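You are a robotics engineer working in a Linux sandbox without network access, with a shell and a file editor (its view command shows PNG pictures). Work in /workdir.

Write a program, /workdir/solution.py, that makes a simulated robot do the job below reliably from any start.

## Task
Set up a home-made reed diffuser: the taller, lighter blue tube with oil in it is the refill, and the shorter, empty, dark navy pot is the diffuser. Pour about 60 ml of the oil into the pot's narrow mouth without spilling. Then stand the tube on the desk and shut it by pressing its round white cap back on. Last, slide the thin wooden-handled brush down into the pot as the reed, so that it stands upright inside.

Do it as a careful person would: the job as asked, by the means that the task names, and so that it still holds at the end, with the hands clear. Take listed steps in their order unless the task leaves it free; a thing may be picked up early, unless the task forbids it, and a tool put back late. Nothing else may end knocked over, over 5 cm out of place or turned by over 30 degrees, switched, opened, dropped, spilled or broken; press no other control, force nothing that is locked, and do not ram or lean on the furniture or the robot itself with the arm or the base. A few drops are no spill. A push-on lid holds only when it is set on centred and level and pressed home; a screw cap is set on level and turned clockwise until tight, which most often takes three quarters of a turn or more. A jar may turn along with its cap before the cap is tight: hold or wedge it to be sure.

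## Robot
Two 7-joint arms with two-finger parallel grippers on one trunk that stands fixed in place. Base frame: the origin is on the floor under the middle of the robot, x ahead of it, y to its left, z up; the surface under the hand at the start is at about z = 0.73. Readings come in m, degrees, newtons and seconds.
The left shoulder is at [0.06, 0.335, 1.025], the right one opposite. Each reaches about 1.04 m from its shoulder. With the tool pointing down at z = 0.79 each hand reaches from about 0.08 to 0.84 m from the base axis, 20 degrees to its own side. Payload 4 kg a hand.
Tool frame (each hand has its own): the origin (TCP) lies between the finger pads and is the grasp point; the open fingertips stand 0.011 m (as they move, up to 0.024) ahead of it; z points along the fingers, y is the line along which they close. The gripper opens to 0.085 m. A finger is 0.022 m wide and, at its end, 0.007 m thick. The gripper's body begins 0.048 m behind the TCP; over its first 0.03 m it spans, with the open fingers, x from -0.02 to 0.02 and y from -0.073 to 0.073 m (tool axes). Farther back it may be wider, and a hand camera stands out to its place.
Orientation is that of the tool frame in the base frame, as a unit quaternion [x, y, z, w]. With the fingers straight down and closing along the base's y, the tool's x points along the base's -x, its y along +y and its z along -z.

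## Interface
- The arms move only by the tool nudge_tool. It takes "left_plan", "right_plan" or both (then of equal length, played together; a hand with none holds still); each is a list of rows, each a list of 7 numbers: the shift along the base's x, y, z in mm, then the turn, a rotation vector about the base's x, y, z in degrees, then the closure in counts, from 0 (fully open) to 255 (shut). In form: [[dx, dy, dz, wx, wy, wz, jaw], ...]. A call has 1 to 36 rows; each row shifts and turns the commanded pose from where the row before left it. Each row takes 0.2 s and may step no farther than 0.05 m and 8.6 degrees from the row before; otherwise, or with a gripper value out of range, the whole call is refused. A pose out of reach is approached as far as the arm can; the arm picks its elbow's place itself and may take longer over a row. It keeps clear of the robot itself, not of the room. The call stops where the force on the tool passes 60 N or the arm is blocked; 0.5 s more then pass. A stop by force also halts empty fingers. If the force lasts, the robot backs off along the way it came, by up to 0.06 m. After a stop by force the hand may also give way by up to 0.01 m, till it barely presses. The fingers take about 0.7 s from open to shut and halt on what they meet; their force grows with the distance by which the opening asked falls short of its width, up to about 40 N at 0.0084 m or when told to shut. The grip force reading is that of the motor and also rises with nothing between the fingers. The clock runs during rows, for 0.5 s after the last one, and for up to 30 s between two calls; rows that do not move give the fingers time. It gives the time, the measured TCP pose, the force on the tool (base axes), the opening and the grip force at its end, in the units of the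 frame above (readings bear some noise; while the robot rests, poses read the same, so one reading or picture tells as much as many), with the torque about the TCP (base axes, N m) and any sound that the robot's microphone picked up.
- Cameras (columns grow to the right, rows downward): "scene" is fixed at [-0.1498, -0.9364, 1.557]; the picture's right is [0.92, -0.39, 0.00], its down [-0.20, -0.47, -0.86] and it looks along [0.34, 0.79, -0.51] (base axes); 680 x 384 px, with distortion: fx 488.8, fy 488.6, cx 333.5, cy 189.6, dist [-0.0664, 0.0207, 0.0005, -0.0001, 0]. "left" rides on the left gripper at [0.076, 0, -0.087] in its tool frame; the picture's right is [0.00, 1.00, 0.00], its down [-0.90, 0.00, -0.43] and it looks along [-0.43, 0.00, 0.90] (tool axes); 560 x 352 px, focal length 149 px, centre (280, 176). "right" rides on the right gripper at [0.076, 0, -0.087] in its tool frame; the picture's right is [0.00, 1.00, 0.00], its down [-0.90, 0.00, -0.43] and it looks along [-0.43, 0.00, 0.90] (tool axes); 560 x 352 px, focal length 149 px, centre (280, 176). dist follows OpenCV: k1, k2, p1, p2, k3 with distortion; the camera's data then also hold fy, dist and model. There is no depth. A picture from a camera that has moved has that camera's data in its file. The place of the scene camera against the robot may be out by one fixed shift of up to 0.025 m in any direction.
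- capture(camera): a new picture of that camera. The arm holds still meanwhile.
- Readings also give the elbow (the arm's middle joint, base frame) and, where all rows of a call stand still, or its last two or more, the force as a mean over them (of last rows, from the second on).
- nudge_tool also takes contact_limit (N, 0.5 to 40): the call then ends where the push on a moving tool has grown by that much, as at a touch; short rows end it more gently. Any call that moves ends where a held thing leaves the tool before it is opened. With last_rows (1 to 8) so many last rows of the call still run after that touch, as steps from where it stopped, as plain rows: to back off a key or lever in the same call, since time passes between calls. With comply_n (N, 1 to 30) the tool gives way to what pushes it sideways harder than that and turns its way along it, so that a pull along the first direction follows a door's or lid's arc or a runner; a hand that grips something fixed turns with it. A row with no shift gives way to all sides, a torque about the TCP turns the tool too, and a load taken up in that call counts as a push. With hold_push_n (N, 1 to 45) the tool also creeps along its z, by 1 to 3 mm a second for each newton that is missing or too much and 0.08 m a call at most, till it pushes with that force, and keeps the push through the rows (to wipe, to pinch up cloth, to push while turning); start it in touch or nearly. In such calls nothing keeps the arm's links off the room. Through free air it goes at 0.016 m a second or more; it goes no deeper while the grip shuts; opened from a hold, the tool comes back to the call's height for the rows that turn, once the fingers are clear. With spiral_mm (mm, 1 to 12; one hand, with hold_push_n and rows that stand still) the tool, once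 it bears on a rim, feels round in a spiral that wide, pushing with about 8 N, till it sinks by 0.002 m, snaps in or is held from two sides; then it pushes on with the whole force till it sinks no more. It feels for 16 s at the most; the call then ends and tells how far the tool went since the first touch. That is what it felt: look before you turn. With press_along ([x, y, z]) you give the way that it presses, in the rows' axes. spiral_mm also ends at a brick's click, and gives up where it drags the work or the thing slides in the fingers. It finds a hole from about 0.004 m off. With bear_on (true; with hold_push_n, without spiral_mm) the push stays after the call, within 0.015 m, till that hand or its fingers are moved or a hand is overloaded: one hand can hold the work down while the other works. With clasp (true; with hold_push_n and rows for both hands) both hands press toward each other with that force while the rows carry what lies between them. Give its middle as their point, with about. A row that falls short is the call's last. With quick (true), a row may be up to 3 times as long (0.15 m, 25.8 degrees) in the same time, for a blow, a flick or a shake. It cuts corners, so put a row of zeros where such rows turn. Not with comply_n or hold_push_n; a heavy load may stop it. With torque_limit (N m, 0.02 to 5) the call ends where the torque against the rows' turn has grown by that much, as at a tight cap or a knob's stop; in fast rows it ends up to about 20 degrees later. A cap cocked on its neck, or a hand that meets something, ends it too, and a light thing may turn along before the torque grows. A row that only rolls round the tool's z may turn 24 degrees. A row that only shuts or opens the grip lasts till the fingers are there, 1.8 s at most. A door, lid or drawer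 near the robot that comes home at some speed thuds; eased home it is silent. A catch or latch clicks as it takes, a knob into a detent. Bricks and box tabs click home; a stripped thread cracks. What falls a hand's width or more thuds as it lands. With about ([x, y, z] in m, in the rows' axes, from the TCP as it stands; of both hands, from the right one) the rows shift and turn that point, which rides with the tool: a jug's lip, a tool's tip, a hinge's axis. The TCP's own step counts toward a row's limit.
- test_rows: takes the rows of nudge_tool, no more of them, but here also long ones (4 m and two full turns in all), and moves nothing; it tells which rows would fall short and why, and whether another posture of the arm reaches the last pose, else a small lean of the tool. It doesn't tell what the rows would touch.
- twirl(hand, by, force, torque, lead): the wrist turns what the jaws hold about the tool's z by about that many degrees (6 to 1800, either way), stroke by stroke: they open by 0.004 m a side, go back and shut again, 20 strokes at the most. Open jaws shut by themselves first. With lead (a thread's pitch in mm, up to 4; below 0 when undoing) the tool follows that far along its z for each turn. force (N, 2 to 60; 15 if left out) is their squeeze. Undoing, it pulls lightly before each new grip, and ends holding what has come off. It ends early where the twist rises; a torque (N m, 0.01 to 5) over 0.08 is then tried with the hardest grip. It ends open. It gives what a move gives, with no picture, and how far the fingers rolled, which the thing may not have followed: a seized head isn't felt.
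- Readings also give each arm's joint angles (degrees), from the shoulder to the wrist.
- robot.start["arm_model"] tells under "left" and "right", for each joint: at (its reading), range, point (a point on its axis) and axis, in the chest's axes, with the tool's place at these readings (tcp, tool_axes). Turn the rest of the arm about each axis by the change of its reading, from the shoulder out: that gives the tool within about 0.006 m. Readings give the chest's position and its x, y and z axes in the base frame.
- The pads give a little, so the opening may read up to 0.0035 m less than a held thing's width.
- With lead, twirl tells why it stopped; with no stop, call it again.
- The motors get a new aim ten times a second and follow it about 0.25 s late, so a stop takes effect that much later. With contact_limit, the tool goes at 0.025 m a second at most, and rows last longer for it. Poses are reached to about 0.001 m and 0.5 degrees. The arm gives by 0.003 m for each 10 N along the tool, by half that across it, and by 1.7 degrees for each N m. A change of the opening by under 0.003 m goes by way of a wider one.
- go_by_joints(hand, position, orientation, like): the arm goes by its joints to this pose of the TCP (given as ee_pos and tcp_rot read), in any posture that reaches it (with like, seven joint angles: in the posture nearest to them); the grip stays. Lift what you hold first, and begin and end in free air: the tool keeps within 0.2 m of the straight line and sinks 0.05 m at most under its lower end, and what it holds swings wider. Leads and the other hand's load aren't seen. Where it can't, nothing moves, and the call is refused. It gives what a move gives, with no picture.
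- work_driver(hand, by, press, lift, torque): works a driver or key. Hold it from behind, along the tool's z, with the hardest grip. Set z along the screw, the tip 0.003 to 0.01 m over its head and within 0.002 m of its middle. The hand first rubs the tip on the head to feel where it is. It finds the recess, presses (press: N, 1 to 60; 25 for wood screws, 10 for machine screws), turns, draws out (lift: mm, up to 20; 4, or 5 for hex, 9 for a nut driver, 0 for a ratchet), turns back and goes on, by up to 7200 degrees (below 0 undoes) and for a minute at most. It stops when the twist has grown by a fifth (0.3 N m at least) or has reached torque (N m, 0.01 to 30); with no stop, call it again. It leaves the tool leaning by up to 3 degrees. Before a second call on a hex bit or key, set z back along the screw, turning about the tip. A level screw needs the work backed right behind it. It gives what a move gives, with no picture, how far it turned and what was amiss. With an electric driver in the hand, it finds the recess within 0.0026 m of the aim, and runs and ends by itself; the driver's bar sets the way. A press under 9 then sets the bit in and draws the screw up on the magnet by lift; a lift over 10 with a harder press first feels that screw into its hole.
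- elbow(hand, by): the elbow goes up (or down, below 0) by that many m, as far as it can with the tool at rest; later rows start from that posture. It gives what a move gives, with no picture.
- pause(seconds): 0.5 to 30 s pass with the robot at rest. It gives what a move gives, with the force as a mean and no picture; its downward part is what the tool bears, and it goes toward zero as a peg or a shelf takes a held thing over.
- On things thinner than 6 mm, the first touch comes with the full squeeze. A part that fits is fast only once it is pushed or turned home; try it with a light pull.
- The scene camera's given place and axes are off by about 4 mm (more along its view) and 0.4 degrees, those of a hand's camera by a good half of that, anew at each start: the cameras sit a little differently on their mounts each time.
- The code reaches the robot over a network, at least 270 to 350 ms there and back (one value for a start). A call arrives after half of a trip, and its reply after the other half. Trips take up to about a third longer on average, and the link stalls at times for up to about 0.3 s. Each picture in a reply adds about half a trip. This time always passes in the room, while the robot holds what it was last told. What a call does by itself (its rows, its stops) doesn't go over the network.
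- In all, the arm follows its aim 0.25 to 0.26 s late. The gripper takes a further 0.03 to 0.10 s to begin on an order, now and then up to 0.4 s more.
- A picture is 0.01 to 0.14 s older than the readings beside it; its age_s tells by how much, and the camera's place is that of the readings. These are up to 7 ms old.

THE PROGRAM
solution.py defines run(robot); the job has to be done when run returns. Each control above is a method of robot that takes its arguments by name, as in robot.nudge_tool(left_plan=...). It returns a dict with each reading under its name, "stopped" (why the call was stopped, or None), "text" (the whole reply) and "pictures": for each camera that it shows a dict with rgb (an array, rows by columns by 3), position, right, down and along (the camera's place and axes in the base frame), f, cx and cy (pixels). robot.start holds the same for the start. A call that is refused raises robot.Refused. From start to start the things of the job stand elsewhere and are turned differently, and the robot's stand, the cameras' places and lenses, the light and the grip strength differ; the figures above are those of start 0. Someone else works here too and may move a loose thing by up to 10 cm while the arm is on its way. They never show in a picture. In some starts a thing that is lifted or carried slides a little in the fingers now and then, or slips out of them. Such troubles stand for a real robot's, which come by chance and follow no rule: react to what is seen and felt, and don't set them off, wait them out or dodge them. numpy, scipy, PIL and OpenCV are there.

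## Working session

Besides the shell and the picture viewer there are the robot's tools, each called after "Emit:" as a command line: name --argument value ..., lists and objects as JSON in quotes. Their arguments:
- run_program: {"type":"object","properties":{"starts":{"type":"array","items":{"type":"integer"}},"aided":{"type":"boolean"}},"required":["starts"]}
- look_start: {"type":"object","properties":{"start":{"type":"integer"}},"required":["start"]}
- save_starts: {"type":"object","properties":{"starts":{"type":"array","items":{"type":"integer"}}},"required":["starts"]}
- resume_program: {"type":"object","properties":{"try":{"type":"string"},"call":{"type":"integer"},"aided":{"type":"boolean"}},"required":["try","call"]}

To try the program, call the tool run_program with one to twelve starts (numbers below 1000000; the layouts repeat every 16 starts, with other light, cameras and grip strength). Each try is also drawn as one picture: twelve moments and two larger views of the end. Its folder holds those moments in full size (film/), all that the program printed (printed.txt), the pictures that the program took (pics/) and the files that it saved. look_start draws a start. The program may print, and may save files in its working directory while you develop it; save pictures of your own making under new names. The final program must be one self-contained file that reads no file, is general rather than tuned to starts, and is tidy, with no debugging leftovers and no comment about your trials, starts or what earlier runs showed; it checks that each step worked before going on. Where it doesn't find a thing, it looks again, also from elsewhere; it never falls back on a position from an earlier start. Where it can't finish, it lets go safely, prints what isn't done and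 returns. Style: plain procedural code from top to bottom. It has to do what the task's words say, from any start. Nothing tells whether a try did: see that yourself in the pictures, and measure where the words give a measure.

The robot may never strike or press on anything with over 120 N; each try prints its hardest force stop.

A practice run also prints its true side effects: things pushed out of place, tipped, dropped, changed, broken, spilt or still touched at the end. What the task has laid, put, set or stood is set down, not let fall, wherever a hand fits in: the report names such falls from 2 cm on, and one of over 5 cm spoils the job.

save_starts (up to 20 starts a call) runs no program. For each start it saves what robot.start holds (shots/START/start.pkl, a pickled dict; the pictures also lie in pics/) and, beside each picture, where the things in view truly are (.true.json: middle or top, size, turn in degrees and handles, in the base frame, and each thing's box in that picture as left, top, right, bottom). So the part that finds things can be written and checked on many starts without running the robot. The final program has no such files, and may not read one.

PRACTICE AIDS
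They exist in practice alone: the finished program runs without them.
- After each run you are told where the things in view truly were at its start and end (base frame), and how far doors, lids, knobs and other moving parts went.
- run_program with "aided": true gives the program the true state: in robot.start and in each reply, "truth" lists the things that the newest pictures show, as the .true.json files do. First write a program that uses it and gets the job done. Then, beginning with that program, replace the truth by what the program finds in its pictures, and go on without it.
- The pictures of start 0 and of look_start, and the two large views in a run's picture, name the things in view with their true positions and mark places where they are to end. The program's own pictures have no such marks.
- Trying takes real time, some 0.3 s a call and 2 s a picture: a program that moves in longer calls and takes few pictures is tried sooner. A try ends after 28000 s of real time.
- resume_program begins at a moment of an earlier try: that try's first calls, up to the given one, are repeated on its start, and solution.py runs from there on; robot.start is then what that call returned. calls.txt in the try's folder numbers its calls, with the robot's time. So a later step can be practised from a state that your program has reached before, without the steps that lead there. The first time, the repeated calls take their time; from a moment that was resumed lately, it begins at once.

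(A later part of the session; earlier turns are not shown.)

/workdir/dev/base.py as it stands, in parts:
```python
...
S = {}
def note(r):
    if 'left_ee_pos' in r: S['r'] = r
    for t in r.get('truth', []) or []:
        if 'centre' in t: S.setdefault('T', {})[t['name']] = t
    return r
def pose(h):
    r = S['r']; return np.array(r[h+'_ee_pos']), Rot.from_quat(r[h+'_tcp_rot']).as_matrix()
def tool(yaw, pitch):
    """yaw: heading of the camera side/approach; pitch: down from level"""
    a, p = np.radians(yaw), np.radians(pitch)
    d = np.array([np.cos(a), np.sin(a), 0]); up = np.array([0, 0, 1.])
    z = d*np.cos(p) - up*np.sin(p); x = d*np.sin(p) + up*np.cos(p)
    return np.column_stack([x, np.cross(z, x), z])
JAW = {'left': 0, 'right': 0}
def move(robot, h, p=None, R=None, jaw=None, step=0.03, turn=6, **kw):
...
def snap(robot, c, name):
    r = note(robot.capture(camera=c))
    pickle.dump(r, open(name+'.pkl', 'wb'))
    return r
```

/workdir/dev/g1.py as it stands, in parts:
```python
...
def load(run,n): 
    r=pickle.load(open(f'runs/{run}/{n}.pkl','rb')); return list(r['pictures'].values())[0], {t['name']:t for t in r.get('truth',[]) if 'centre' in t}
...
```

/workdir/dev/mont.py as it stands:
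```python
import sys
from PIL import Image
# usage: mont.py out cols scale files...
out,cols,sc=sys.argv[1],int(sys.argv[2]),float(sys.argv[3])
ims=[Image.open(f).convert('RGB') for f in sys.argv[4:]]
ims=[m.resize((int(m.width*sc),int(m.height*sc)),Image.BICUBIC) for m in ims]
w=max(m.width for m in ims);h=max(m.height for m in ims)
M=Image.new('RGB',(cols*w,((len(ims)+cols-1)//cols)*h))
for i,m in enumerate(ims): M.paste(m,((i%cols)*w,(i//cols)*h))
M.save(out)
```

Emit:
run_program --starts '[19]' --aided true

```text
start 19: the program ran to its end; ended at 105 s after 59 calls; force stops 0; side effects: none; picture: runs/008_start19/film.png
truly, at the start (base frame, m): ball tube middle [0.485, -0.064, 0.797], turned -47.0 degrees; brush pot middle [0.393, 0.196, 0.785], turned 116.0 degrees; dusting brush middle [0.4, -0.222, 0.734], turned -180.0 degrees; brush pot top [0.393, 0.196, 0.736], turned 116.0 degrees; ball tube cap middle [0.35, -0.15, 0.741], turned 180.0 degrees; table tennis ball middle [0.57, -0.115, 0.754], turned -15.0 degrees; table tennis ball middle [0.585, -0.18, 0.754], turned 179.0 degrees; table tennis ball middle [0.598, -0.07, 0.754], turned -112.0 degrees; table tennis ball middle [0.64, -0.125, 0.754], turned 82.0 degrees; ball tray middle [0.61, -0.13, 0.746], turned 180.0 degrees; cracked ball middle [0.646, -0.197, 0.751], turned -83.0 degrees
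truly, at the end (base frame, m): ball tube middle [0.482, -0.065, 0.797], turned -46.0 degrees; brush pot middle [0.393, 0.196, 0.785], turned 116.0 degrees; dusting brush middle [0.393, 0.18, 0.828], turned -170.0 degrees; brush pot top [0.393, 0.196, 0.736], turned 116.0 degrees; ball tube cap middle [0.482, -0.065, 0.868], turned -179.0 degrees; sponge middle [0.545, 0.13, 0.746]; table tennis ball middle [0.598, -0.07, 0.754], turned -112.0 degrees; table tennis ball middle [0.57, -0.115, 0.754], turned -15.0 degrees; mug middle [0.57, 0.3, 0.777], turned -140.0 degrees; ball tray middle [0.61, -0.13, 0.746], turned 180.0 degrees; table tennis ball middle [0.64, -0.125, 0.754], turned 82.0 degrees; table tennis ball middle [0.585, -0.18, 0.754], turned 179.0 degrees; top pedestal drawer middle [0.493, 0.03, 0.503], slid to 0.0 (shut 0.0, open 0.455); cracked ball middle [0.646, -0.197, 0.751], turned -83.0 degrees; wooden riser middle [0.817, 0.012, 0.809], turned 180.0 degrees; plastic tub middle [0.817, 0.012, 0.956], turned 180.0 degrees
truly, parts that move: top pedestal drawer slides from 0 (shut) to 455 (open) mm: 0 at the start, 0 to 0 on the way, 0 at the end
s was asked; the commanded pose now lies on the row's line, as far along as the tool got
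move right t 79.2 err mm [2.3 0.3 6.8] deg 0.3 q [16.5, 38.8, -9.6, 120.5, 17.2, 22.0, 50.0] w 0.0389 F [0.5, 0.1, 0.4] []
      [0.4023, -0.1817, 0.7528] ['right_ft_torque: [-0.02, 0.03, 0.02]'] ['stopped', 'text', 'time_s', 'stopped in row 25 (right hand)', 'truth', 'pictures']
move right t 80.3 err mm [ 0.7 -0.1 -0.9] deg 0.18 q [15.6, 38.4, -10.4, 120.8, 17.0, 22.1, 50.5] w 0.0389 F [-0.2, 0.8, -0.4] []
move right t 81.7 err mm [0.2 0.1 0. ] deg 0.0 q [15.6, 38.4, -10.4, 120.7, 17.0, 22.1, 50.5] w 0.0169 F [0.2, -0.2, 0.3] []
      [0.4009, -0.182, 0.7554] ['right_mean force: [0.13, 0.11, -0.26]', 'right_ft_torque: [0.0, -0.01, -0.01]'] ['stopped', 'text', 'time_s', 'truth', 'pictures']
   TRUE dusting brush [0.401, -0.222, 0.734] 180.0 89 [0.729, 0.739]
move right t 84.4 err mm [-2.1 -2.3 -0.6] deg 0.18 q [6.3, 15.4, -20.8, 107.7, 6.2, 58.0, 60.4] w 0.0169 F [0.5, -0.5, -0.2] []
   TRUE dusting brush [0.397, -0.224, 0.935] 180.0 89 [0.928, 0.941]
move right t 89.4 err mm [1.7 1.9 1.9] deg 0.5 q [8.6, 48.2, -14.9, 124.5, -107.8, 76.8, 175.4] w 0.0166 F [0.2, 0.0, -0.1] []
   TRUE dusting brush [0.393, 0.119, 0.962] -170.0 1 [0.863, 1.06]
move right t 91.3 err mm [ 0.6  1.  -0.9] deg 0.59 q [17.7, 50.3, -17.8, 117.4, -116.3, 71.5, 174.5] w 0.0166 F [-0.4, 0.2, 0.2] []
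   TRUE dusting brush [0.392, 0.197, 0.959] -169.0 1 [0.861, 1.057]
move right t 96.6 err mm [-0.9 -0.2  0.4] deg 0.44 q [35.1, 63.6, 6.2, 115.0, -122.6, 94.3, 175.5] w 0.0166 F [0.6, 0.1, 0.0] []
   TRUE dusting brush [0.391, 0.197, 0.86] -169.0 2 [0.762, 0.958]
STOP stopped in row 16 (right hand): the force on the tool changed by as much as was asked; the commanded pose now lies on the row's line, as far along as the tool got
move right t 101.1 err mm [-1.5 -0.1 14.2] deg 0.16 q [38.2, 67.3, 10.3, 113.7, -124.5, 98.1, 175.3] w 0.0166 F [0.0, -0.2, 0.7] []
      [0.3915, 0.1759, 0.8742] ['right_ft_torque: [0.07, -0.02, 0.0]'] ['stopped', 'text', 'time_s', 'stopped in row 16 (right hand)', 'truth', 'pictures']
   TRUE dusting brush [0.391, 0.196, 0.834] -169.0 1 [0.736, 0.932]
move right t 103.0 err mm [ 0.1 -0.2  0. ] deg 0.16 q [38.2, 67.3, 10.3, 113.7, -124.5, 98.1, 175.2] w 0.0588 F [0.1, 0.0, 0.2] []
move right t 104.5 err mm [-0.6 -0.5  0.2] deg 0.23 q [39.7, 70.9, 26.7, 120.5, -119.4, 116.0, 175.3] w 0.0588 F [0.6, 0.1, 0.1] []
   TRUE dusting brush [0.393, 0.18, 0.828] -170.0 21 [0.735, 0.921]
```

```bash
cd /workdir; grep -v '^move\|^STOP' runs/008_start19/printed.txt | sed "s/\['stopped', 'text', 'time_s',//" | cut -c1-260 | head -28; python3 dev/mont.py dev/v.png 3 1 $(ls runs/008_start19/pics/0[0-9][0-9]_right.png | sed -n '3p;7p;12,14p;16,17p;19,20p')
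```

```text
      [0.4899, -0.0634, 0.8899] ['right_ft_torque: [0.04, 0.02, 0.0]']  'stopped in row 16 (right hand)', 'truth', 'pictures']
   TRUE ball tube [0.485, -0.064, 0.798] -47.0 0 [0.73, 0.865]
   TRUE ball tube cap [0.49, -0.063, 0.876] 180.0 1 [0.864, 0.887]
      [0.4873, -0.063, 0.8897] ['right_ft_torque: [-0.01, 0.02, -0.02]']  'stopped in row 16 (right hand)', 'truth', 'pictures']
   TRUE ball tube [0.485, -0.064, 0.797] -47.0 0 [0.73, 0.865]
   TRUE ball tube cap [0.487, -0.063, 0.876] 180.0 1 [0.864, 0.887]
      [0.4874, -0.0655, 0.8886] ['right_ft_torque: [0.01, 0.02, 0.03]']  'stopped in row 17 (right hand)', 'truth', 'pictures']
   TRUE ball tube [0.485, -0.064, 0.797] -47.0 0 [0.73, 0.865]
   TRUE ball tube cap [0.488, -0.065, 0.875] -180.0 3 [0.862, 0.888]
      [0.4845, -0.0634, 0.8843] ['right_ft_torque: [0.03, 0.05, 0.0]']  'stopped in row 21 (right hand)', 'truth', 'pictures']
   TRUE ball tube [0.484, -0.063, 0.798] -46.0 0 [0.73, 0.865]
   TRUE ball tube cap [0.484, -0.063, 0.87] -180.0 5 [0.856, 0.885]
      [0.4847, -0.0632, 0.8825] ['right_mean force: [-1.88, -0.18, 8.97]', 'right_ft_torque: [0.04, 0.06, -0.05]']  'truth', 'pictures']
[-2.5, -1.6, 10.2]
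   TRUE ball tube [0.484, -0.063, 0.798] -46.0 0 [0.73, 0.865]
   TRUE ball tube cap [0.485, -0.063, 0.869] -180.0 0 [0.858, 0.88]
      [0.4844, -0.0631, 0.8817] ['right_mean force: [-3.41, -1.61, 18.5]', 'right_ft_torque: [-0.08, 0.12, -0.02]', 'heard: snap']  'heard', 'truth', 'pictures']
[-3.4, -2.4, 19.4]
   TRUE ball tube [0.484, -0.063, 0.798] -46.0 0 [0.73, 0.865]
   TRUE ball tube cap [0.485, -0.063, 0.868] -180.0 0 [0.857, 0.879]
      [0.4861, -0.0628, 0.8622] ['right_mean force: [-4.39, -2.81, 26.58]', 'right_ft_torque: [-0.06, 0.1, 0.01]']  'truth', 'pictures']
[-3.6, -4.3, 26.1]
   TRUE ball tube [0.485, -0.063, 0.798] -46.0 1 [0.73, 0.865]
   TRUE ball tube cap [0.485, -0.062, 0.868] -180.0 0 [0.857, 0.879]
      [0.484, -0.0643, 0.8657] ['right_mean force: [-0.2, 0.0, -1.83]', 'right_ft_torque: [-0.02, 0.0, 0.04]']  'truth', 'pictures']
   TRUE ball tube [0.482, -0.064, 0.802] -46.0 1 [0.733, 0.87]
   TRUE ball tube cap [0.483, -0.064, 0.872] -179.0 1 [0.86, 0.884]
      [0.4851, -0.0637, 0.8625] ['right_ft_torque: [0.03, 0.0, -0.05]']  'stopped in row 9 (right hand)', 'truth', 'pictures']
```

View /workdir/dev/v.png

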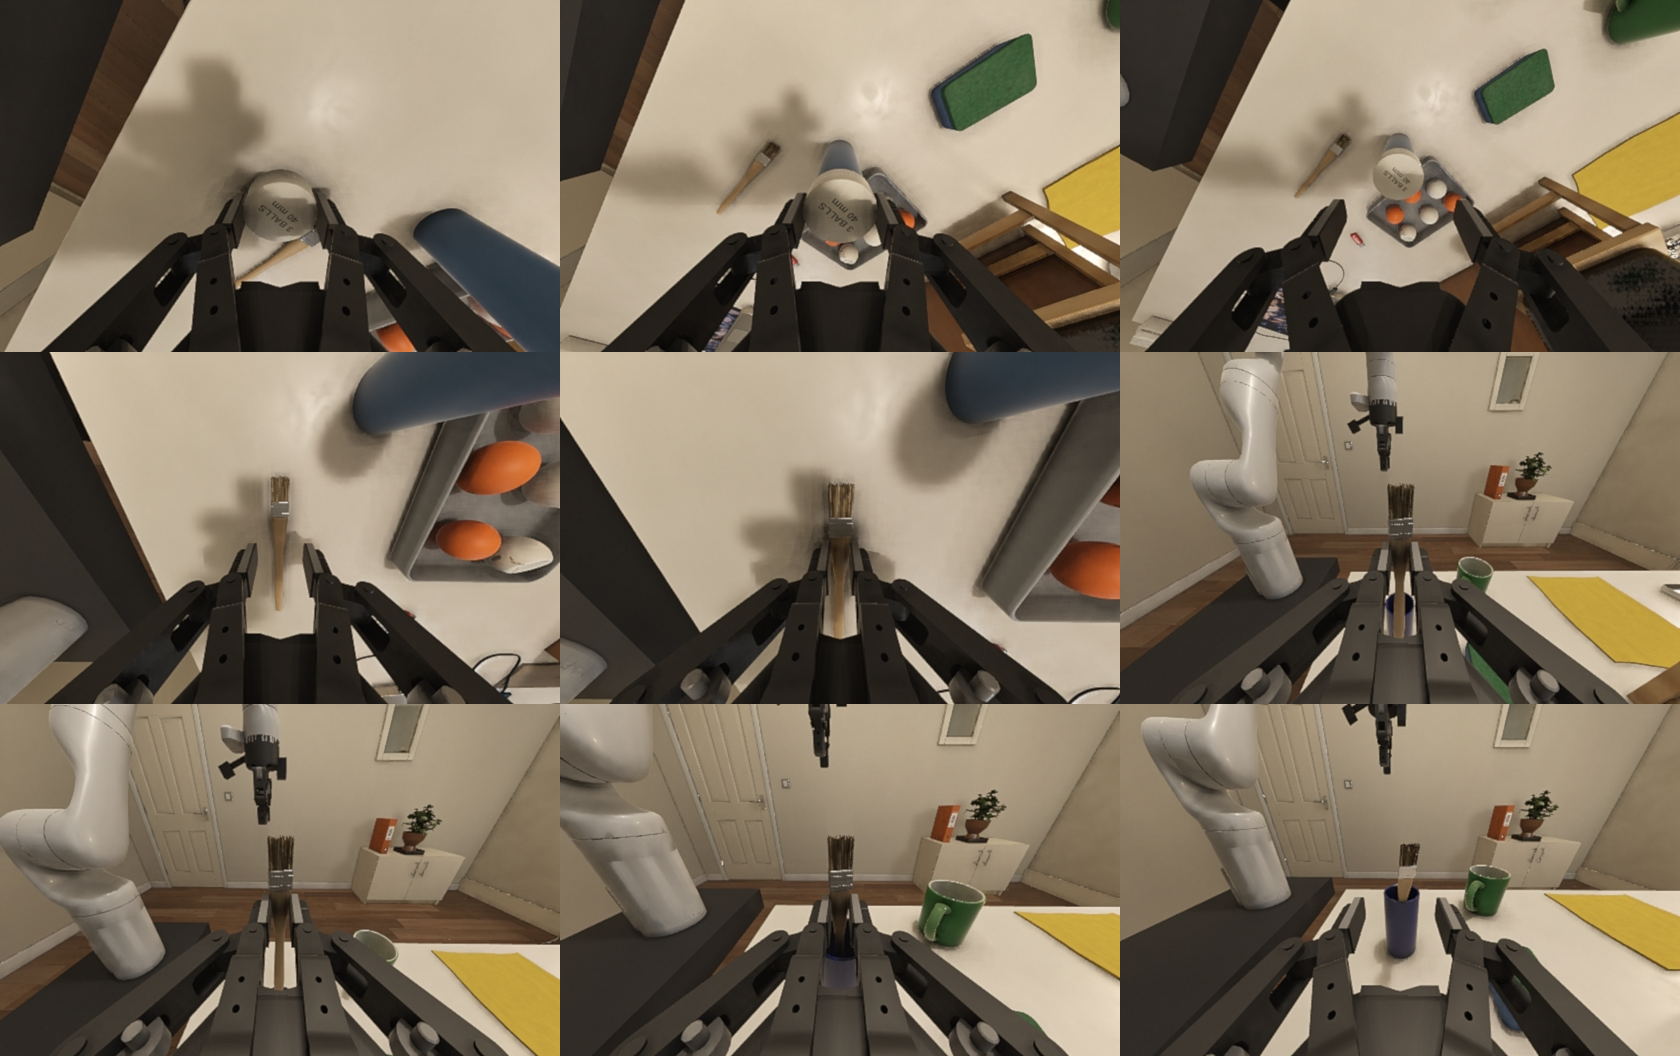

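```bash
cd /workdir
cat > dev/k1.py <<'E'
import pickle,numpy as np,re,sys
sys.path.insert(0,'dev')
from base import tool
from scipy.spatial.transform import Rotation as Rot
d=pickle.load(open('shots/3/start.pkl','rb'))
def fk(h,q):
    m=d['arm_model'][h]; R=np.eye(3); t=np.zeros(3); P=[];A=[]
    for p,a,dq in zip(m['point'],m['axis'],np.radians(np.array(q)-m['at'])):
        p=np.array(p);a=np.array(a);a=a/np.linalg.norm(a)
        P.append(R@p+t);A.append(R@a)
        r=Rot.from_rotvec(a*dq).as_matrix(); t=R@(p-r@p)+t; R=R@r
    p=R@m['tcp']+t; c=np.array(d['chest position'])
    J=np.vstack([np.cross(A,p-np.array(P)).T,np.array(A).T])
    return p+c,R@np.array(m['tool_axes']).T,J,np.array(P)+c
np.set_printoptions(precision=1,suppress=True,linewidth=160)
for run,s in (('005_start3',3),('008_start19',19)):
  d=pickle.load(open(f'shots/{s}/start.pkl','rb'))
  for h in ('left','right'):
    Q=[d[h+'_joint angles']]+[eval(m) for m in re.findall(r'move %s .* q (\[[^\]]*\])'%h,open(f'runs/{run}/printed.txt').read())]
    for a,b in zip(Q,Q[1:]):
        if np.abs(np.array(a)-b).max()<15: continue
        p0,R0,_,_=fk(h,a);p1,R1,_,P=fk(h,b); q=np.array(a,float); w=Rot.from_matrix(R1@R0.T).as_rotvec()
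        for u in np.linspace(0,1,40):
            for _ in range(2):
                p,R,J,_=fk(h,q); e=np.r_[p0+u*(p1-p0)-p,Rot.from_matrix(Rot.from_rotvec(w*u).as_matrix()@R0@R.T).as_rotvec()]
                q+=np.degrees(np.linalg.pinv(J)@e)
        print(h[0],np.array(b),q-b,round(P[3][2],2))
E
python3 dev/k1.py
```

```text
l [-92.6  29.8 -93.1  99.1  29.7  83.4 175.5] [ 66.  -25.3  97.8   1.7 -30.4  -8.7  36. ] 1.39
r [ -4.4  33.1  10.7 106.6 -64.5  79.7 141.3] [ 0.2  0.   0.3  0.  -0.1  0.2  0.1] 1.38
r [ -3.1  49.4   7.7 110.3 -74.1  70.  159.2] [-0.1 -0.  -0.2 -0.   0.1 -0.1 -0. ] 1.3
r [ 40.5  32.4   5.6 111.  -68.8  33.1 112.2] [ 0.9  0.   1.3  0.  -0.6  0.6  0.4] 1.38
r [ 61.3  39.9  22.1  95.3 -45.7  41.   77.8] [ 0.4  0.1  0.7  0.  -0.5  0.3  0.4] 1.35
r [ 70.7  46.3  32.5  79.4 -29.9  59.8  57.8] [ 0.4  0.1  0.7  0.  -0.6  0.2  0.4] 1.31
r [ 70.   45.6  31.7  80.9 -30.7  58.1  59.4] [ 0.4  0.2  0.8  0.  -0.6  0.2  0.4] 1.32
r [ 61.7  39.8  22.6  94.7 -44.9  41.6  77.1] [-0.5 -0.1 -0.9 -0.   0.7 -0.3 -0.5] 1.35
r [ 45.1  37.2   4.5 104.9 -67.1  29.9 105.4] [ 0.8  0.   1.1  0.  -0.7  0.6  0.5] 1.36
r [ 10.3  46.9  -3.6 109.1 -87.1  55.5 151.8] [-0.5  0.  -0.7 -0.   0.2 -0.4 -0. ] 1.31
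r [ -5.2  34.    4.8 108.1 -65.7  74.2 141.4] [-0.4 -0.  -0.5 -0.   0.2 -0.3 -0.1] 1.37
r [ 65.5  40.2  23.   72.2 -15.3  70.5  47.4] [-0.7 -0.1 -1.4 -0.   0.9 -0.2 -0.7] 1.34
r [ 43.9  13.1  14.5 115.6  -4.6  51.8 107.9] [ 1.9  0.1  2.3  0.1 -0.7  0.1  0.8] 1.43
r [ 39.5  30.8  10.9 125.5 -12.1  25.2 115.6] [-0.5 -0.  -0.7 -0.   0.8 -0.1 -0.9] 1.39
r [ 43.7  13.8  14.9 116.8  -4.8  49.8 109. ] [-0.2 -0.  -0.2 -0.   0.1 -0.  -0.1] 1.43
r [ 46.9  38.2  15.5  76.1 -10.3  67.1 104.1] [-1.2 -0.1 -2.1 -0.1  1.4 -0.2 -1.1] 1.35
l [ 83.3 -34.8  77.5 102.6  33.9  86.5 169.4] [-102.3   39.2  -64.8   -1.2  -35.   -12.3   42.7] 1.37
r [  8.7  15.1 -28.1 115.    9.1  51.8  93.2] [ 0.2 -0.   0.2  0.  -0.1 -0.   0.1] 1.43
r [ 17.5  32.6 -18.8 124.8  23.   26.1  81.1] [ 0.5 -0.1  0.6  0.  -0.7 -0.1  0.7] 1.38
r [  8.8  16.6 -28.5 115.3  10.2  50.5  92.1] [-0.5  0.1 -0.6 -0.   0.3  0.  -0.3] 1.43
r [ 16.8  35.2 -25.2  85.2  16.   63.3  89.7] [ 0.2 -0.1  0.4  0.  -0.3 -0.1  0.2] 1.37
r [  9.1  15.6 -18.3 106.9   5.5  58.5  60.1] [ 0.2 -0.   0.3  0.  -0.1 -0.   0.1] 1.43
r [ 14.2  32.5 -13.  118.9  14.6  30.4  52.5] [ 0.3 -0.   0.4  0.  -0.4 -0.1  0.4] 1.38
r [  6.3  15.4 -20.8 107.7   6.2  58.   60.4] [ 0.6 -0.1  0.8  0.  -0.3 -0.   0.3] 1.43
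r [   8.6   48.2  -14.9  124.5 -107.8   76.8  175.4] [-27.   18.8 -42.9  -0.9   1.8 -37.6  13.7] 1.31
r [  35.1   63.6    6.2  115.  -122.6   94.3  175.5] [-16.    1.9 -21.8  -0.6   6.5 -17.    9.6] 1.21
r [  39.7   70.9   26.7  120.5 -119.4  116.   175.3] [ -8.4  -2.7 -11.1  -0.3   5.1 -10.    5.5] 1.16
```

```bash
cd /workdir; cat > dev/k2.py <<'E'
import pickle,numpy as np,cv2
from scipy.spatial.transform import Rotation as Rot
w=0.085
B=[(0,s*(w/2+.004),.004,.012) for s in(1,-1)]+[(0,s*(w/2+.01),-.02,.015) for s in(1,-1)]+[(0,s*(w/2+.013),-.045,.02) for s in(1,-1)]+[(0,s*.045,-.075,.026) for s in(1,-1)]+[(0,0,-.08,.03),(0,0,-.11,.04),(0,0,-.15,.047),(0,0,-.2,.048),(0,0,-.25,.048),(0,0,-.31,.06),(.082,0,-.1,.032),(-.05,0,-.11,.032),(.06,.025,-.18,.03),(.06,-.025,-.18,.03)]
out=[]
for s,h in ((16,'right'),(0,'right'),(9,'left'),(10,'left')):
    d=pickle.load(open(f'shots/{s}/start.pkl','rb'));p=d['pictures']['scene'];im=cv2.resize((255*(p['rgb'][...,::-1]/255)**.6).astype(np.uint8),None,fx=3,fy=3)
    R=Rot.from_quat(d[h+'_tcp_rot']).as_matrix();U=[]
    for b in B:
        v=np.array(d[h+'_ee_pos'])+R@b[:3]-p['position'];z=v@p['along'];u=np.array([v@p['right'],v@p['down']])/z;r2=u@u;u=u*(1+p['dist'][0]*r2+p['dist'][1]*r2*r2)*p['f']+[p['cx'],p['cy']]
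        cv2.circle(im,tuple((u*3).astype(int)),int(3*b[3]*p['f']/z),(0,255,0),1);U.append(u*3)
    U=np.array(U);x0,y0=np.maximum(U.min(0)-110,0).astype(int);x1,y1=(U.max(0)+110).astype(int);c=im[y0:y1,x0:x1]
    out.append(cv2.resize(c,(int(c.shape[1]*520/c.shape[0]),520)))
cv2.imwrite('dev/v.png',np.hstack(out))
E
python3 dev/k2.py
```

```text
(no output)
```

View /workdir/dev/v.png

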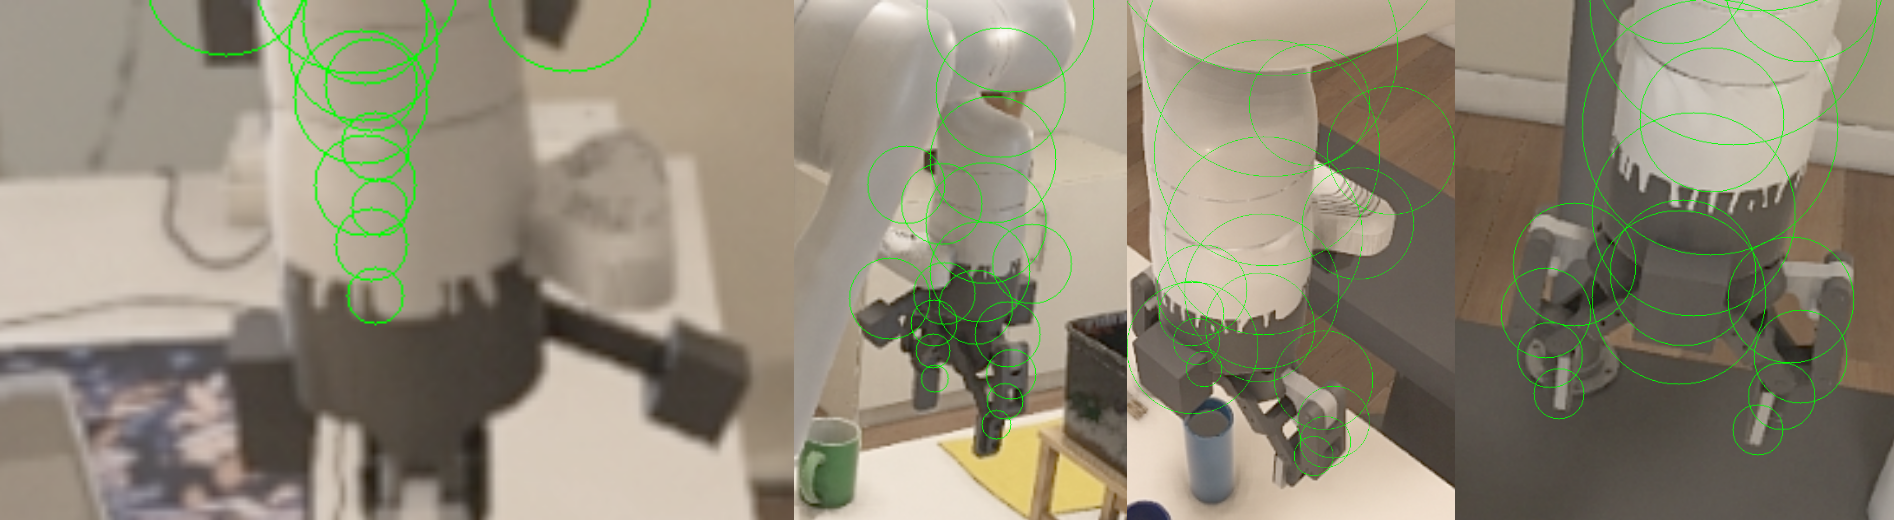

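```bash
cd /workdir
cat > dev/e6.py <<'E'
def extra(r): print('     ', [l[:250] for l in r['text'].split('\n') if not l.startswith(('left', 'right_', 'right j', 'chest', 'time'))], [k for k in r if not k.startswith(('left','right','chest'))])
def tr(n): t = S['T'][n]; print('   TRUE', n, t['centre'], t['yaw'], t['tilt'], t['foot_top_z'])
def run(robot):
    note(robot.start)
    T = S['T']
    tube = np.array(T['ball tube']['centre']); pot = np.array(T['brush pot']['centre'])
    print(robot.test_rows(right_plan=[[100, 0, -100, 0, 0, 30, 0], [0, 50, 0, 0, 0, 0, 0]]))
    print(robot.test_rows(right_plan=[[100, 0, -100, 0, 0, 30, 0], [500, 50, 0, 0, 0, 0, 0]]))
    print(robot.test_rows(right_plan=[[70, 310, -20, 0, 0, 0, 0]]))
    r = note(robot.go_by_joints(hand='left', position=[0.3, 0.55, 1.1], orientation=list(Rot.from_matrix(tool(40, 90)).as_quat()), like=[-40, 0, 0, 90, 0, 90, 0])); extra(r); print(r['time_s'], r['left_ee_pos'], r['left_joint angles'])
    R = tool(80, 30); g = np.array([tube[0], tube[1], 0.803])
    c = g - 0.10*R[:, 2] + [0, 0, 0.12]
    move(robot, 'right', c, R, turn=8)
    for d, still in (([0,0,0],3), ([.1,0,0],0), ([.1,0,0],0), ([0,.5,0],0), ([0,-.5,0],0), ([1,0,0],0), ([-1,0,0],0), ([0,0,-5],0), ([0,0,0],3), ([0,0,-5],4), ([0,0,-5],4),([0,0,-5],0), ([20,0,0],0), ([0,0,0],3), ([-20,0,0],4)):
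        r = note(robot.nudge_tool(right_plan=[d+[0,0,0,0]]+[[0]*7]*still)); c = c + np.array(d)/1000
        print(d, still, r['time_s'], np.round((pose('right')[0]-c)*1000, 1), np.round(np.degrees(Rot.from_matrix(pose('right')[1] @ R.T).as_rotvec()), 2))
    move(robot, 'right', g - 0.07*R[:, 2], R); snap(robot, 'right', 'pre')
    move(robot, 'right', g, R, step=0.015); snap(robot, 'right', 'at')
    r = move(robot, 'right', jaw=255); snap(robot, 'right', 'grip')
    move(robot, 'right', g + [0, 0, 0.05], R, step=0.01); snap(robot, 'right', 'lift'); tr('ball tube')
    if T['ball tube']['centre'][2] < 0.84: return
    d = tool(80, 0)[:, 2]
    lip = R.T @ (np.array([0, 0, 0.062]) + 0.0245*d)
    def at(th):
        Rt = tool(80, 30 + th)
        h = max(min(0.04, 0.007 + 0.022/np.tan(np.radians(max(th, 5)))), 0.135*np.cos(np.radians(th)) - 0.06)
        L = np.array([pot[0], pot[1], 0.84 + h]) - 0.004*d
        return L - Rt @ lip, Rt
    p, Rt = at(25)
    move(robot, 'right', p - 0.06*d, Rt, step=0.015, turn=2); snap(robot, 'right', 'near')
    move(robot, 'right', p, Rt, step=0.01); snap(robot, 'right', 'p25'); tr('ball tube')
    for th, rate in ((38, 2), (52, 2), (61, 1), (67, 0.7), (71, 0.5)):
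        p, Rt = at(th)
        r = move(robot, 'right', p, Rt, turn=rate); extra(r)
        snap(robot, 'right', 'p%d' % th); tr('ball tube')
    for k in range(4):
        note(robot.pause(seconds=1.5)); snap(robot, 'right', 'h%d' % k)
    tr('ball tube')
    for th in (55, 40, 25):
        p, Rt = at(th); move(robot, 'right', p, Rt, turn=4)
    snap(robot, 'right', 'back')
    p, Rt = at(0)
    move(robot, 'right', p - 0.06*d, R, step=0.015, turn=3); snap(robot, 'right', 'after')
    move(robot, 'right', g + [0, 0, 0.05], R, step=0.015)
    print(np.mean([note(robot.pause(seconds=30))['right_mean force'] for _ in range(2)], 0)); snap(robot, 'right', 'after2')
    move(robot, 'right', g + [0, 0, 0.01], R, step=0.015)
    r = move(robot, 'right', g - [0, 0, 0.005], R, step=0.002, contact_limit=3)
    snap(robot, 'right', 'set')
    move(robot, 'right', jaw=0)
    move(robot, 'right', g - 0.07*R[:, 2], R, step=0.015)
    move(robot, 'right', g - 0.07*R[:, 2] + [0, 0, 0.12], R)
    D = tool(90, 90)
    move(robot, 'right', [pot[0], pot[1]-0.076, 0.93], D); move(robot, 'right', [pot[0], pot[1]-0.076, 0.82], D); snap(robot, 'right', 'pot')
E
cat dev/base.py dev/e6.py > solution.py
```

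```text
(no output)
```

Emit:
run_program --starts '[10]' --aided true

```text
start 10: the program ran to its end; ended at 43 s after 28 calls; force stops 0; side effects: ball tube is still touched; picture: runs/009_start10/film.png
truly, at the start (base frame, m): ball tube middle [0.398, -0.071, 0.797], turned 34.0 degrees; brush pot middle [0.34, 0.163, 0.785], turned 102.0 degrees; dusting brush middle [0.4, -0.222, 0.734], turned -180.0 degrees; brush pot top [0.34, 0.163, 0.736], turned 102.0 degrees; ball tube cap middle [0.35, -0.15, 0.741], turned 180.0 degrees; table tennis ball middle [0.585, -0.18, 0.754], turned 179.0 degrees; table tennis ball middle [0.57, -0.115, 0.754], turned -15.0 degrees; table tennis ball middle [0.598, -0.07, 0.754], turned -112.0 degrees; sponge middle [0.545, 0.13, 0.746]; table tennis ball middle [0.64, -0.125, 0.754], turned 82.0 degrees; ball tray middle [0.61, -0.13, 0.746], turned 180.0 degrees; cracked ball middle [0.646, -0.197, 0.751], turned -83.0 degrees
truly, at the end (base frame, m): ball tube middle [0.398, -0.071, 0.798], turned 27.0 degrees; brush pot middle [0.34, 0.163, 0.785], turned 102.0 degrees; dusting brush middle [0.4, -0.222, 0.734], turned -180.0 degrees; brush pot top [0.34, 0.163, 0.736], turned 102.0 degrees; ball tube cap middle [0.35, -0.15, 0.741], turned 180.0 degrees; table tennis ball middle [0.57, -0.115, 0.754], turned -15.0 degrees; table tennis ball middle [0.598, -0.07, 0.754], turned -112.0 degrees; table tennis ball middle [0.585, -0.18, 0.754], turned 179.0 degrees; ball tray middle [0.61, -0.13, 0.746], turned 180.0 degrees; table tennis ball middle [0.64, -0.125, 0.754], turned 82.0 degrees; sponge middle [0.545, 0.13, 0.746]; table tennis ball middle [0.65, -0.065, 0.754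], turned 151.0 degrees; cracked ball middle [0.646, -0.197, 0.751], turned -83.0 degrees; usb stick middle [0.586, -0.325, 0.734], turned -110.0 degrees; mug middle [0.57, 0.3, 0.777], turned -140.0 degrees; wooden riser middle [0.817, 0.012, 0.809], turned 180.0 degrees
 'yaw': -15.0, 'tilt': 0, 'foot_top_z': [0.734, 0.774]}, {'name': 'table tennis ball', 'centre': [0.598, -0.07, 0.754], 'size': [0.04, 0.04, 0.04], 'yaw': -112.0, 'tilt': 0, 'foot_top_z': [0.734, 0.774]}, {'name': 'sponge', 'centre': [0.545, 0.13, 0.746], 'corners': [[0.567, 0.08, 0.733], [0.582, 0.169, 0.733], [0.523, 0.179, 0.747], [0.508, 0.091, 0.759]], 'top_z': 0.762}, {'name': 'table tennis ball', 'centre': [0.64, -0.125, 0.754], 'size': [0.04, 0.04, 0.04], 'yaw': 82.0, 'tilt': 0, 'foot_top_z': [0.734, 0.774]}, {'name': 'ball tray', 'centre': [0.61, -0.13, 0.746], 'size': [0.15, 0.2, 0.032], 'yaw': 180.0, 'tilt': 0, 'foot_top_z': [0.73, 0.762]}, {'name': 'cracked ball', 'centre': [0.646, -0.197, 0.751], 'size': [0.04, 0.04, 0.034], 'yaw': -83.0, 'tilt': 24, 'foot_top_z': [0.726, 0.775]}], 'pictures': {}}
      [] ['stopped', 'text', 'time_s', 'truth', 'pictures']
8.8 [0.2996, 0.5499, 1.1003] [-29.9, 1.7, 13.5, 94.9, -0.5, 83.8, 3.6]
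move right t 12.6 err mm [ 0.5  0.6 -0.8] deg 0.11 q [-47.6, 28.3, -38.6, 132.2, -63.2, 49.5, 145.2] w 0.0851 F [0.6, 0.0, 0.0] []
[0, 0, 0] 3 14.2 [ 0.8  0.8 -0.8] [-0.11 -0.12 -0.01]
[0.1, 0, 0] 0 15.3 [ 0.7  0.8 -0.8] [-0.14 -0.07 -0.07]
[0.1, 0, 0] 0 16.3 [ 0.6  0.8 -0.8] [-0.07 -0.09  0.11]
[0, 0.5, 0] 0 17.3 [-0.6  0.9 -0.8] [-0.07 -0.09  0.11]
[0, -0.5, 0] 0 18.3 [-0.5  1.3 -0.8] [-0.07 -0.09  0.11]
[1, 0, 0] 0 19.4 [-0.2  0.7 -0.8] [-0.07 -0.09  0.11]
[-1, 0, 0] 0 20.4 [-0.3  0.4 -0.7] [-0.14 -0.07 -0.07]
[0, 0, -5] 0 21.4 [-0.4  1.4 -1.1] [-0.14 -0.01  0.15]
[0, 0, 0] 3 23.0 [-0.3  1.3 -0.9] [-0.11 -0.12 -0.01]
[0, 0, -5] 4 24.8 [-1.3  1.2 -0.5] [-0.11 -0.12 -0.01]
[0, 0, -5] 4 26.7 [-1.2  0.9 -0.7] [-0.11 -0.12 -0.01]
[0, 0, -5] 0 27.7 [-0.7  0.9 -0. ] [-0.11 -0.12 -0.01]
[20, 0, 0] 0 28.7 [-0.5  1.3 -0. ] [-0.14 -0.01  0.15]
[0, 0, 0] 3 30.3 [-0.4  1.   0.2] [-0.11 -0.12 -0.01]
[-20, 0, 0] 4 32.1 [-1.7  1.  -0. ] [-0.11 -0.12 -0.01]
move right t 34.1 err mm [ 1.  -0.3 -0.5] deg 0.36 q [-51.9, 69.1, -56.8, 134.7, -75.8, 8.1, 174.3] w 0.0851 F [-0.7, -0.7, -0.1] []
move right t 36.4 err mm [1.2 0.1 0.9] deg 0.38 q [-46.8, 91.5, -71.2, 133.4, -52.1, -19.2, 153.1] w 0.0851 F [-0.7, 0.1, 0.0] []
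move right t 39.0 err mm [-0.8 -0.2  0. ] deg 0.3 q [-46.9, 91.8, -71.4, 133.7, -51.7, -19.6, 153.1] w 0.0485 F [0.6, 0.7, 2.3] []
move right t 42.0 err mm [-0.1  0.9  0.5] deg 0.25 q [-46.0, 81.0, -74.4, 134.6, -57.5, -14.6, 148.6] w 0.0478 F [0.0, 0.3, -0.1] []
   TRUE ball tube [0.398, -0.071, 0.798] 27.0 0 [0.73, 0.865]
```

Emit:
save_starts --starts '[20,21,22,23,24,25,26,27,28,29,30,31]'

```text
shots/20: start.pkl, pics/000_scene.true.json, pics/000_right.true.json, pics/000_left.true.json
shots/21: start.pkl, pics/000_scene.true.json, pics/000_right.true.json, pics/000_left.true.json
shots/22: start.pkl, pics/000_scene.true.json, pics/000_right.true.json, pics/000_left.true.json
shots/23: start.pkl, pics/000_scene.true.json, pics/000_right.true.json, pics/000_left.true.json
shots/24: start.pkl, pics/000_scene.true.json, pics/000_right.true.json, pics/000_left.true.json
shots/25: start.pkl, pics/000_scene.true.json, pics/000_right.true.json, pics/000_left.true.json
shots/26: start.pkl, pics/000_scene.true.json, pics/000_right.true.json, pics/000_left.true.json
shots/27: start.pkl, pics/000_scene.true.json, pics/000_right.true.json, pics/000_left.true.json
shots/28: start.pkl, pics/000_scene.true.json, pics/000_right.true.json, pics/000_left.true.json
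shots/29: start.pkl, pics/000_scene.true.json, pics/000_right.true.json, pics/000_left.true.json
shots/30: start.pkl, pics/000_scene.true.json, pics/000_right.true.json, pics/000_left.true.json
shots/31: start.pkl, pics/000_scene.true.json, pics/000_right.true.json, pics/000_left.true.json
```

```bash
cd /workdir; head -3 runs/009_start10/printed.txt | sed "s/'truth.*//" | cut -c1-900; tail -6 runs/009_start10/calls.txt | tr '\n' ';'; python3 dev/mont.py dev/v.png 2 1.2 $(ls runs/009_start10/pics/0[0-9][0-9]_right.png | tail -n +2)
cat > dev/e4.py <<'E'
def tr(n): t = S['T'][n]; print('   TRUE', n, t['centre'], t['yaw'], t['tilt'], t['foot_top_z'])
def run(robot):
    note(robot.start)
    JAW['right'] = 255
    for k in range(2):
        r = note(robot.pause(seconds=1)); print(r['time_s'], r['right_grip_width'], r['right_grip_force'], r['right_mean force'], r['right_ft_torque'])
    snap(robot, 'right', 'x'); tr('ball tube')
    for k in range(6):
        r = note(robot.nudge_tool(right_plan=[[0,0,5,0,0,0,255]]*2+[[0,0,0,0,0,0,255]]*3)); print(r['time_s'], r['stopped'], r.get('heard'), r['right_ee_pos'], r['right_grip_width'], r['right_grip_force'], r['right_mean force'])
        snap(robot, 'right', 'x'); tr('ball tube')
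E
cat dev/base.py dev/e4.py > solution.py
```

```text
{'stopped': None, 'text': 'every row is in reach', 'every row is in reach': '', 
{'stopped': None, 'text': 'right hand would fall short: row 2 (row 2: joint 6, 7 at its end (1 is at the shoulder); short by 0.35 m and 0.0 degrees; no clear posture reaches the last pose from here)', 'right hand would fall short': 'row 2 (row 2: joint 6, 7 at its end (1 is at the shoulder); short by 0.35 m and 0.0 degrees; no clear posture reaches the last pose from here)', 
{'stopped': None, 'text': 'right hand would fall short: row 1 (row 1: joint 6 at its end (1 is at the shoulder); short by 0.015 m and 0.0 degrees; no clear posture reaches the last pose from here; it does with the tool turned by [30.0, 0.0, 0.0] degrees about the base axes)', 'right hand would fall short': 'row 1 (row 1: joint 6 at its end (1 is at the shoulder); short by 0.015 m and 0.0 degrees; no clear posture reaches the last pose from here; it does with the tool turned by [30.0, 0.0, 0.0] degrees about the base axes)', 
23 36.4 s nudge_tool;24 36.7 s capture;25 39.0 s nudge_tool;26 39.4 s capture;27 42.0 s nudge_tool;28 42.4 s capture;
```

View /workdir/dev/v.png

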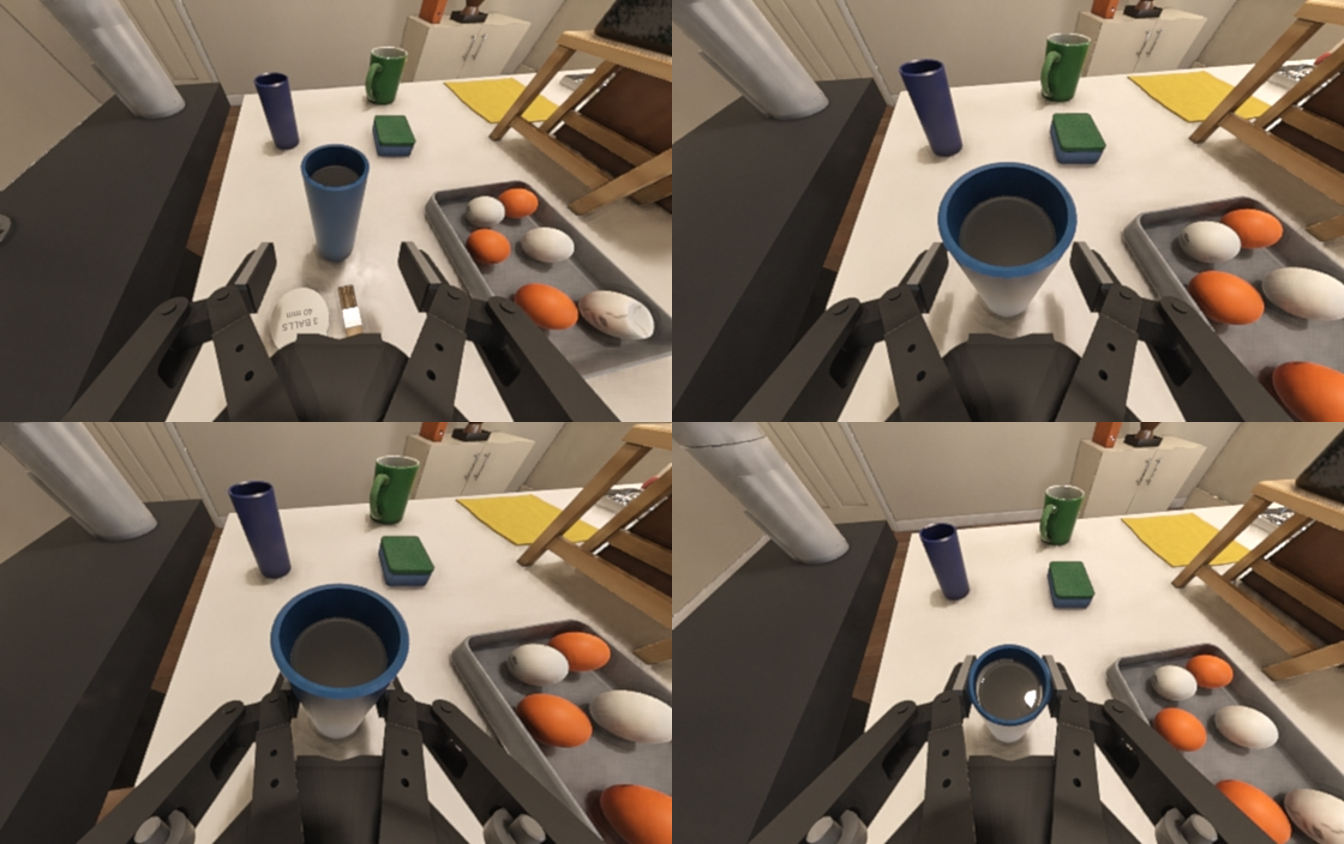

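Emit:
resume_program --try "009_start10" --call 25 --aided true

```text
start 10: the program ran to its end; ended at 58 s after 15 calls; force stops 0; side effects: ball tube is still touched; picture: runs/011_start10/film.png
truly, at the start (base frame, m): ball tube middle [0.398, -0.071, 0.797], turned 34.0 degrees; brush pot middle [0.34, 0.163, 0.785], turned 102.0 degrees; dusting brush middle [0.4, -0.222, 0.734], turned -180.0 degrees; brush pot top [0.34, 0.163, 0.736], turned 102.0 degrees; ball tube cap middle [0.35, -0.15, 0.741], turned 180.0 degrees; table tennis ball middle [0.585, -0.18, 0.754], turned 179.0 degrees; table tennis ball middle [0.57, -0.115, 0.754], turned -15.0 degrees; table tennis ball middle [0.598, -0.07, 0.754], turned -112.0 degrees; sponge middle [0.545, 0.13, 0.746]; table tennis ball middle [0.64, -0.125, 0.754], turned 82.0 degrees; ball tray middle [0.61, -0.13, 0.746], turned 180.0 degrees; cracked ball middle [0.646, -0.197, 0.751], turned -83.0 degrees
truly, at the end (base frame, m): ball tube middle [0.397, -0.072, 0.817], turned 27.0 degrees; brush pot middle [0.34, 0.163, 0.785], turned 102.0 degrees; dusting brush middle [0.4, -0.222, 0.734], turned -180.0 degrees; brush pot top [0.34, 0.163, 0.736], turned 102.0 degrees; ball tube cap middle [0.35, -0.15, 0.741], turned 180.0 degrees; table tennis ball middle [0.57, -0.115, 0.754], turned -15.0 degrees; table tennis ball middle [0.598, -0.07, 0.754], turned -112.0 degrees; table tennis ball middle [0.585, -0.18, 0.754], turned 179.0 degrees; ball tray middle [0.61, -0.13, 0.746], turned 180.0 degrees; table tennis ball middle [0.64, -0.125, 0.754], turned 82.0 degrees; table tennis ball middle [0.65, -0.065, 0.754], turned 151.0 degrees; sponge middle [0.545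, 0.13, 0.746]; cracked ball middle [0.646, -0.197, 0.751], turned -83.0 degrees; usb stick middle [0.586, -0.325, 0.734], turned -110.0 degrees; wooden riser middle [0.817, 0.012, 0.809], turned 180.0 degrees; mug middle [0.57, 0.3, 0.777], turned -140.0 degrees
40.8 0.0486 44.3 [-0.34, 0.42, 2.46] [-0.04, -0.03, 0.02]
42.6 0.0486 44.8 [-0.31, 0.18, 2.6] [-0.09, -0.07, -0.02]
   TRUE ball tube [0.399, -0.071, 0.798] 34.0 0 [0.73, 0.865]
45.0 None None [0.3991, -0.0698, 0.8136] 0.0486 44.3 [-0.05, 0.21, -2.23]
   TRUE ball tube [0.399, -0.07, 0.807] 34.0 0 [0.739, 0.875]
47.3 None None [0.3985, -0.0707, 0.8233] 0.0486 44.7 [0.03, 0.01, -1.62]
   TRUE ball tube [0.398, -0.071, 0.817] 34.0 0 [0.749, 0.884]
49.6 None None [0.3977, -0.0709, 0.8335] 0.0486 44.7 [0.22, 0.03, -1.76]
   TRUE ball tube [0.398, -0.071, 0.827] 34.0 0 [0.759, 0.895]
52.4 None None [0.3969, -0.072, 0.8442] 0.0482 43.8 [-0.51, 0.38, 2.04]
   TRUE ball tube [0.397, -0.073, 0.798] 27.0 0 [0.73, 0.865]
54.7 None None [0.3982, -0.0719, 0.854] 0.0482 43.6 [-0.1, 0.07, -1.65]
   TRUE ball tube [0.398, -0.073, 0.807] 27.0 1 [0.739, 0.875]
57.0 None None [0.3979, -0.0708, 0.8638] 0.0482 44.3 [0.22, 0.03, -1.67]
   TRUE ball tube [0.397, -0.072, 0.817] 27.0 1 [0.749, 0.885]
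```

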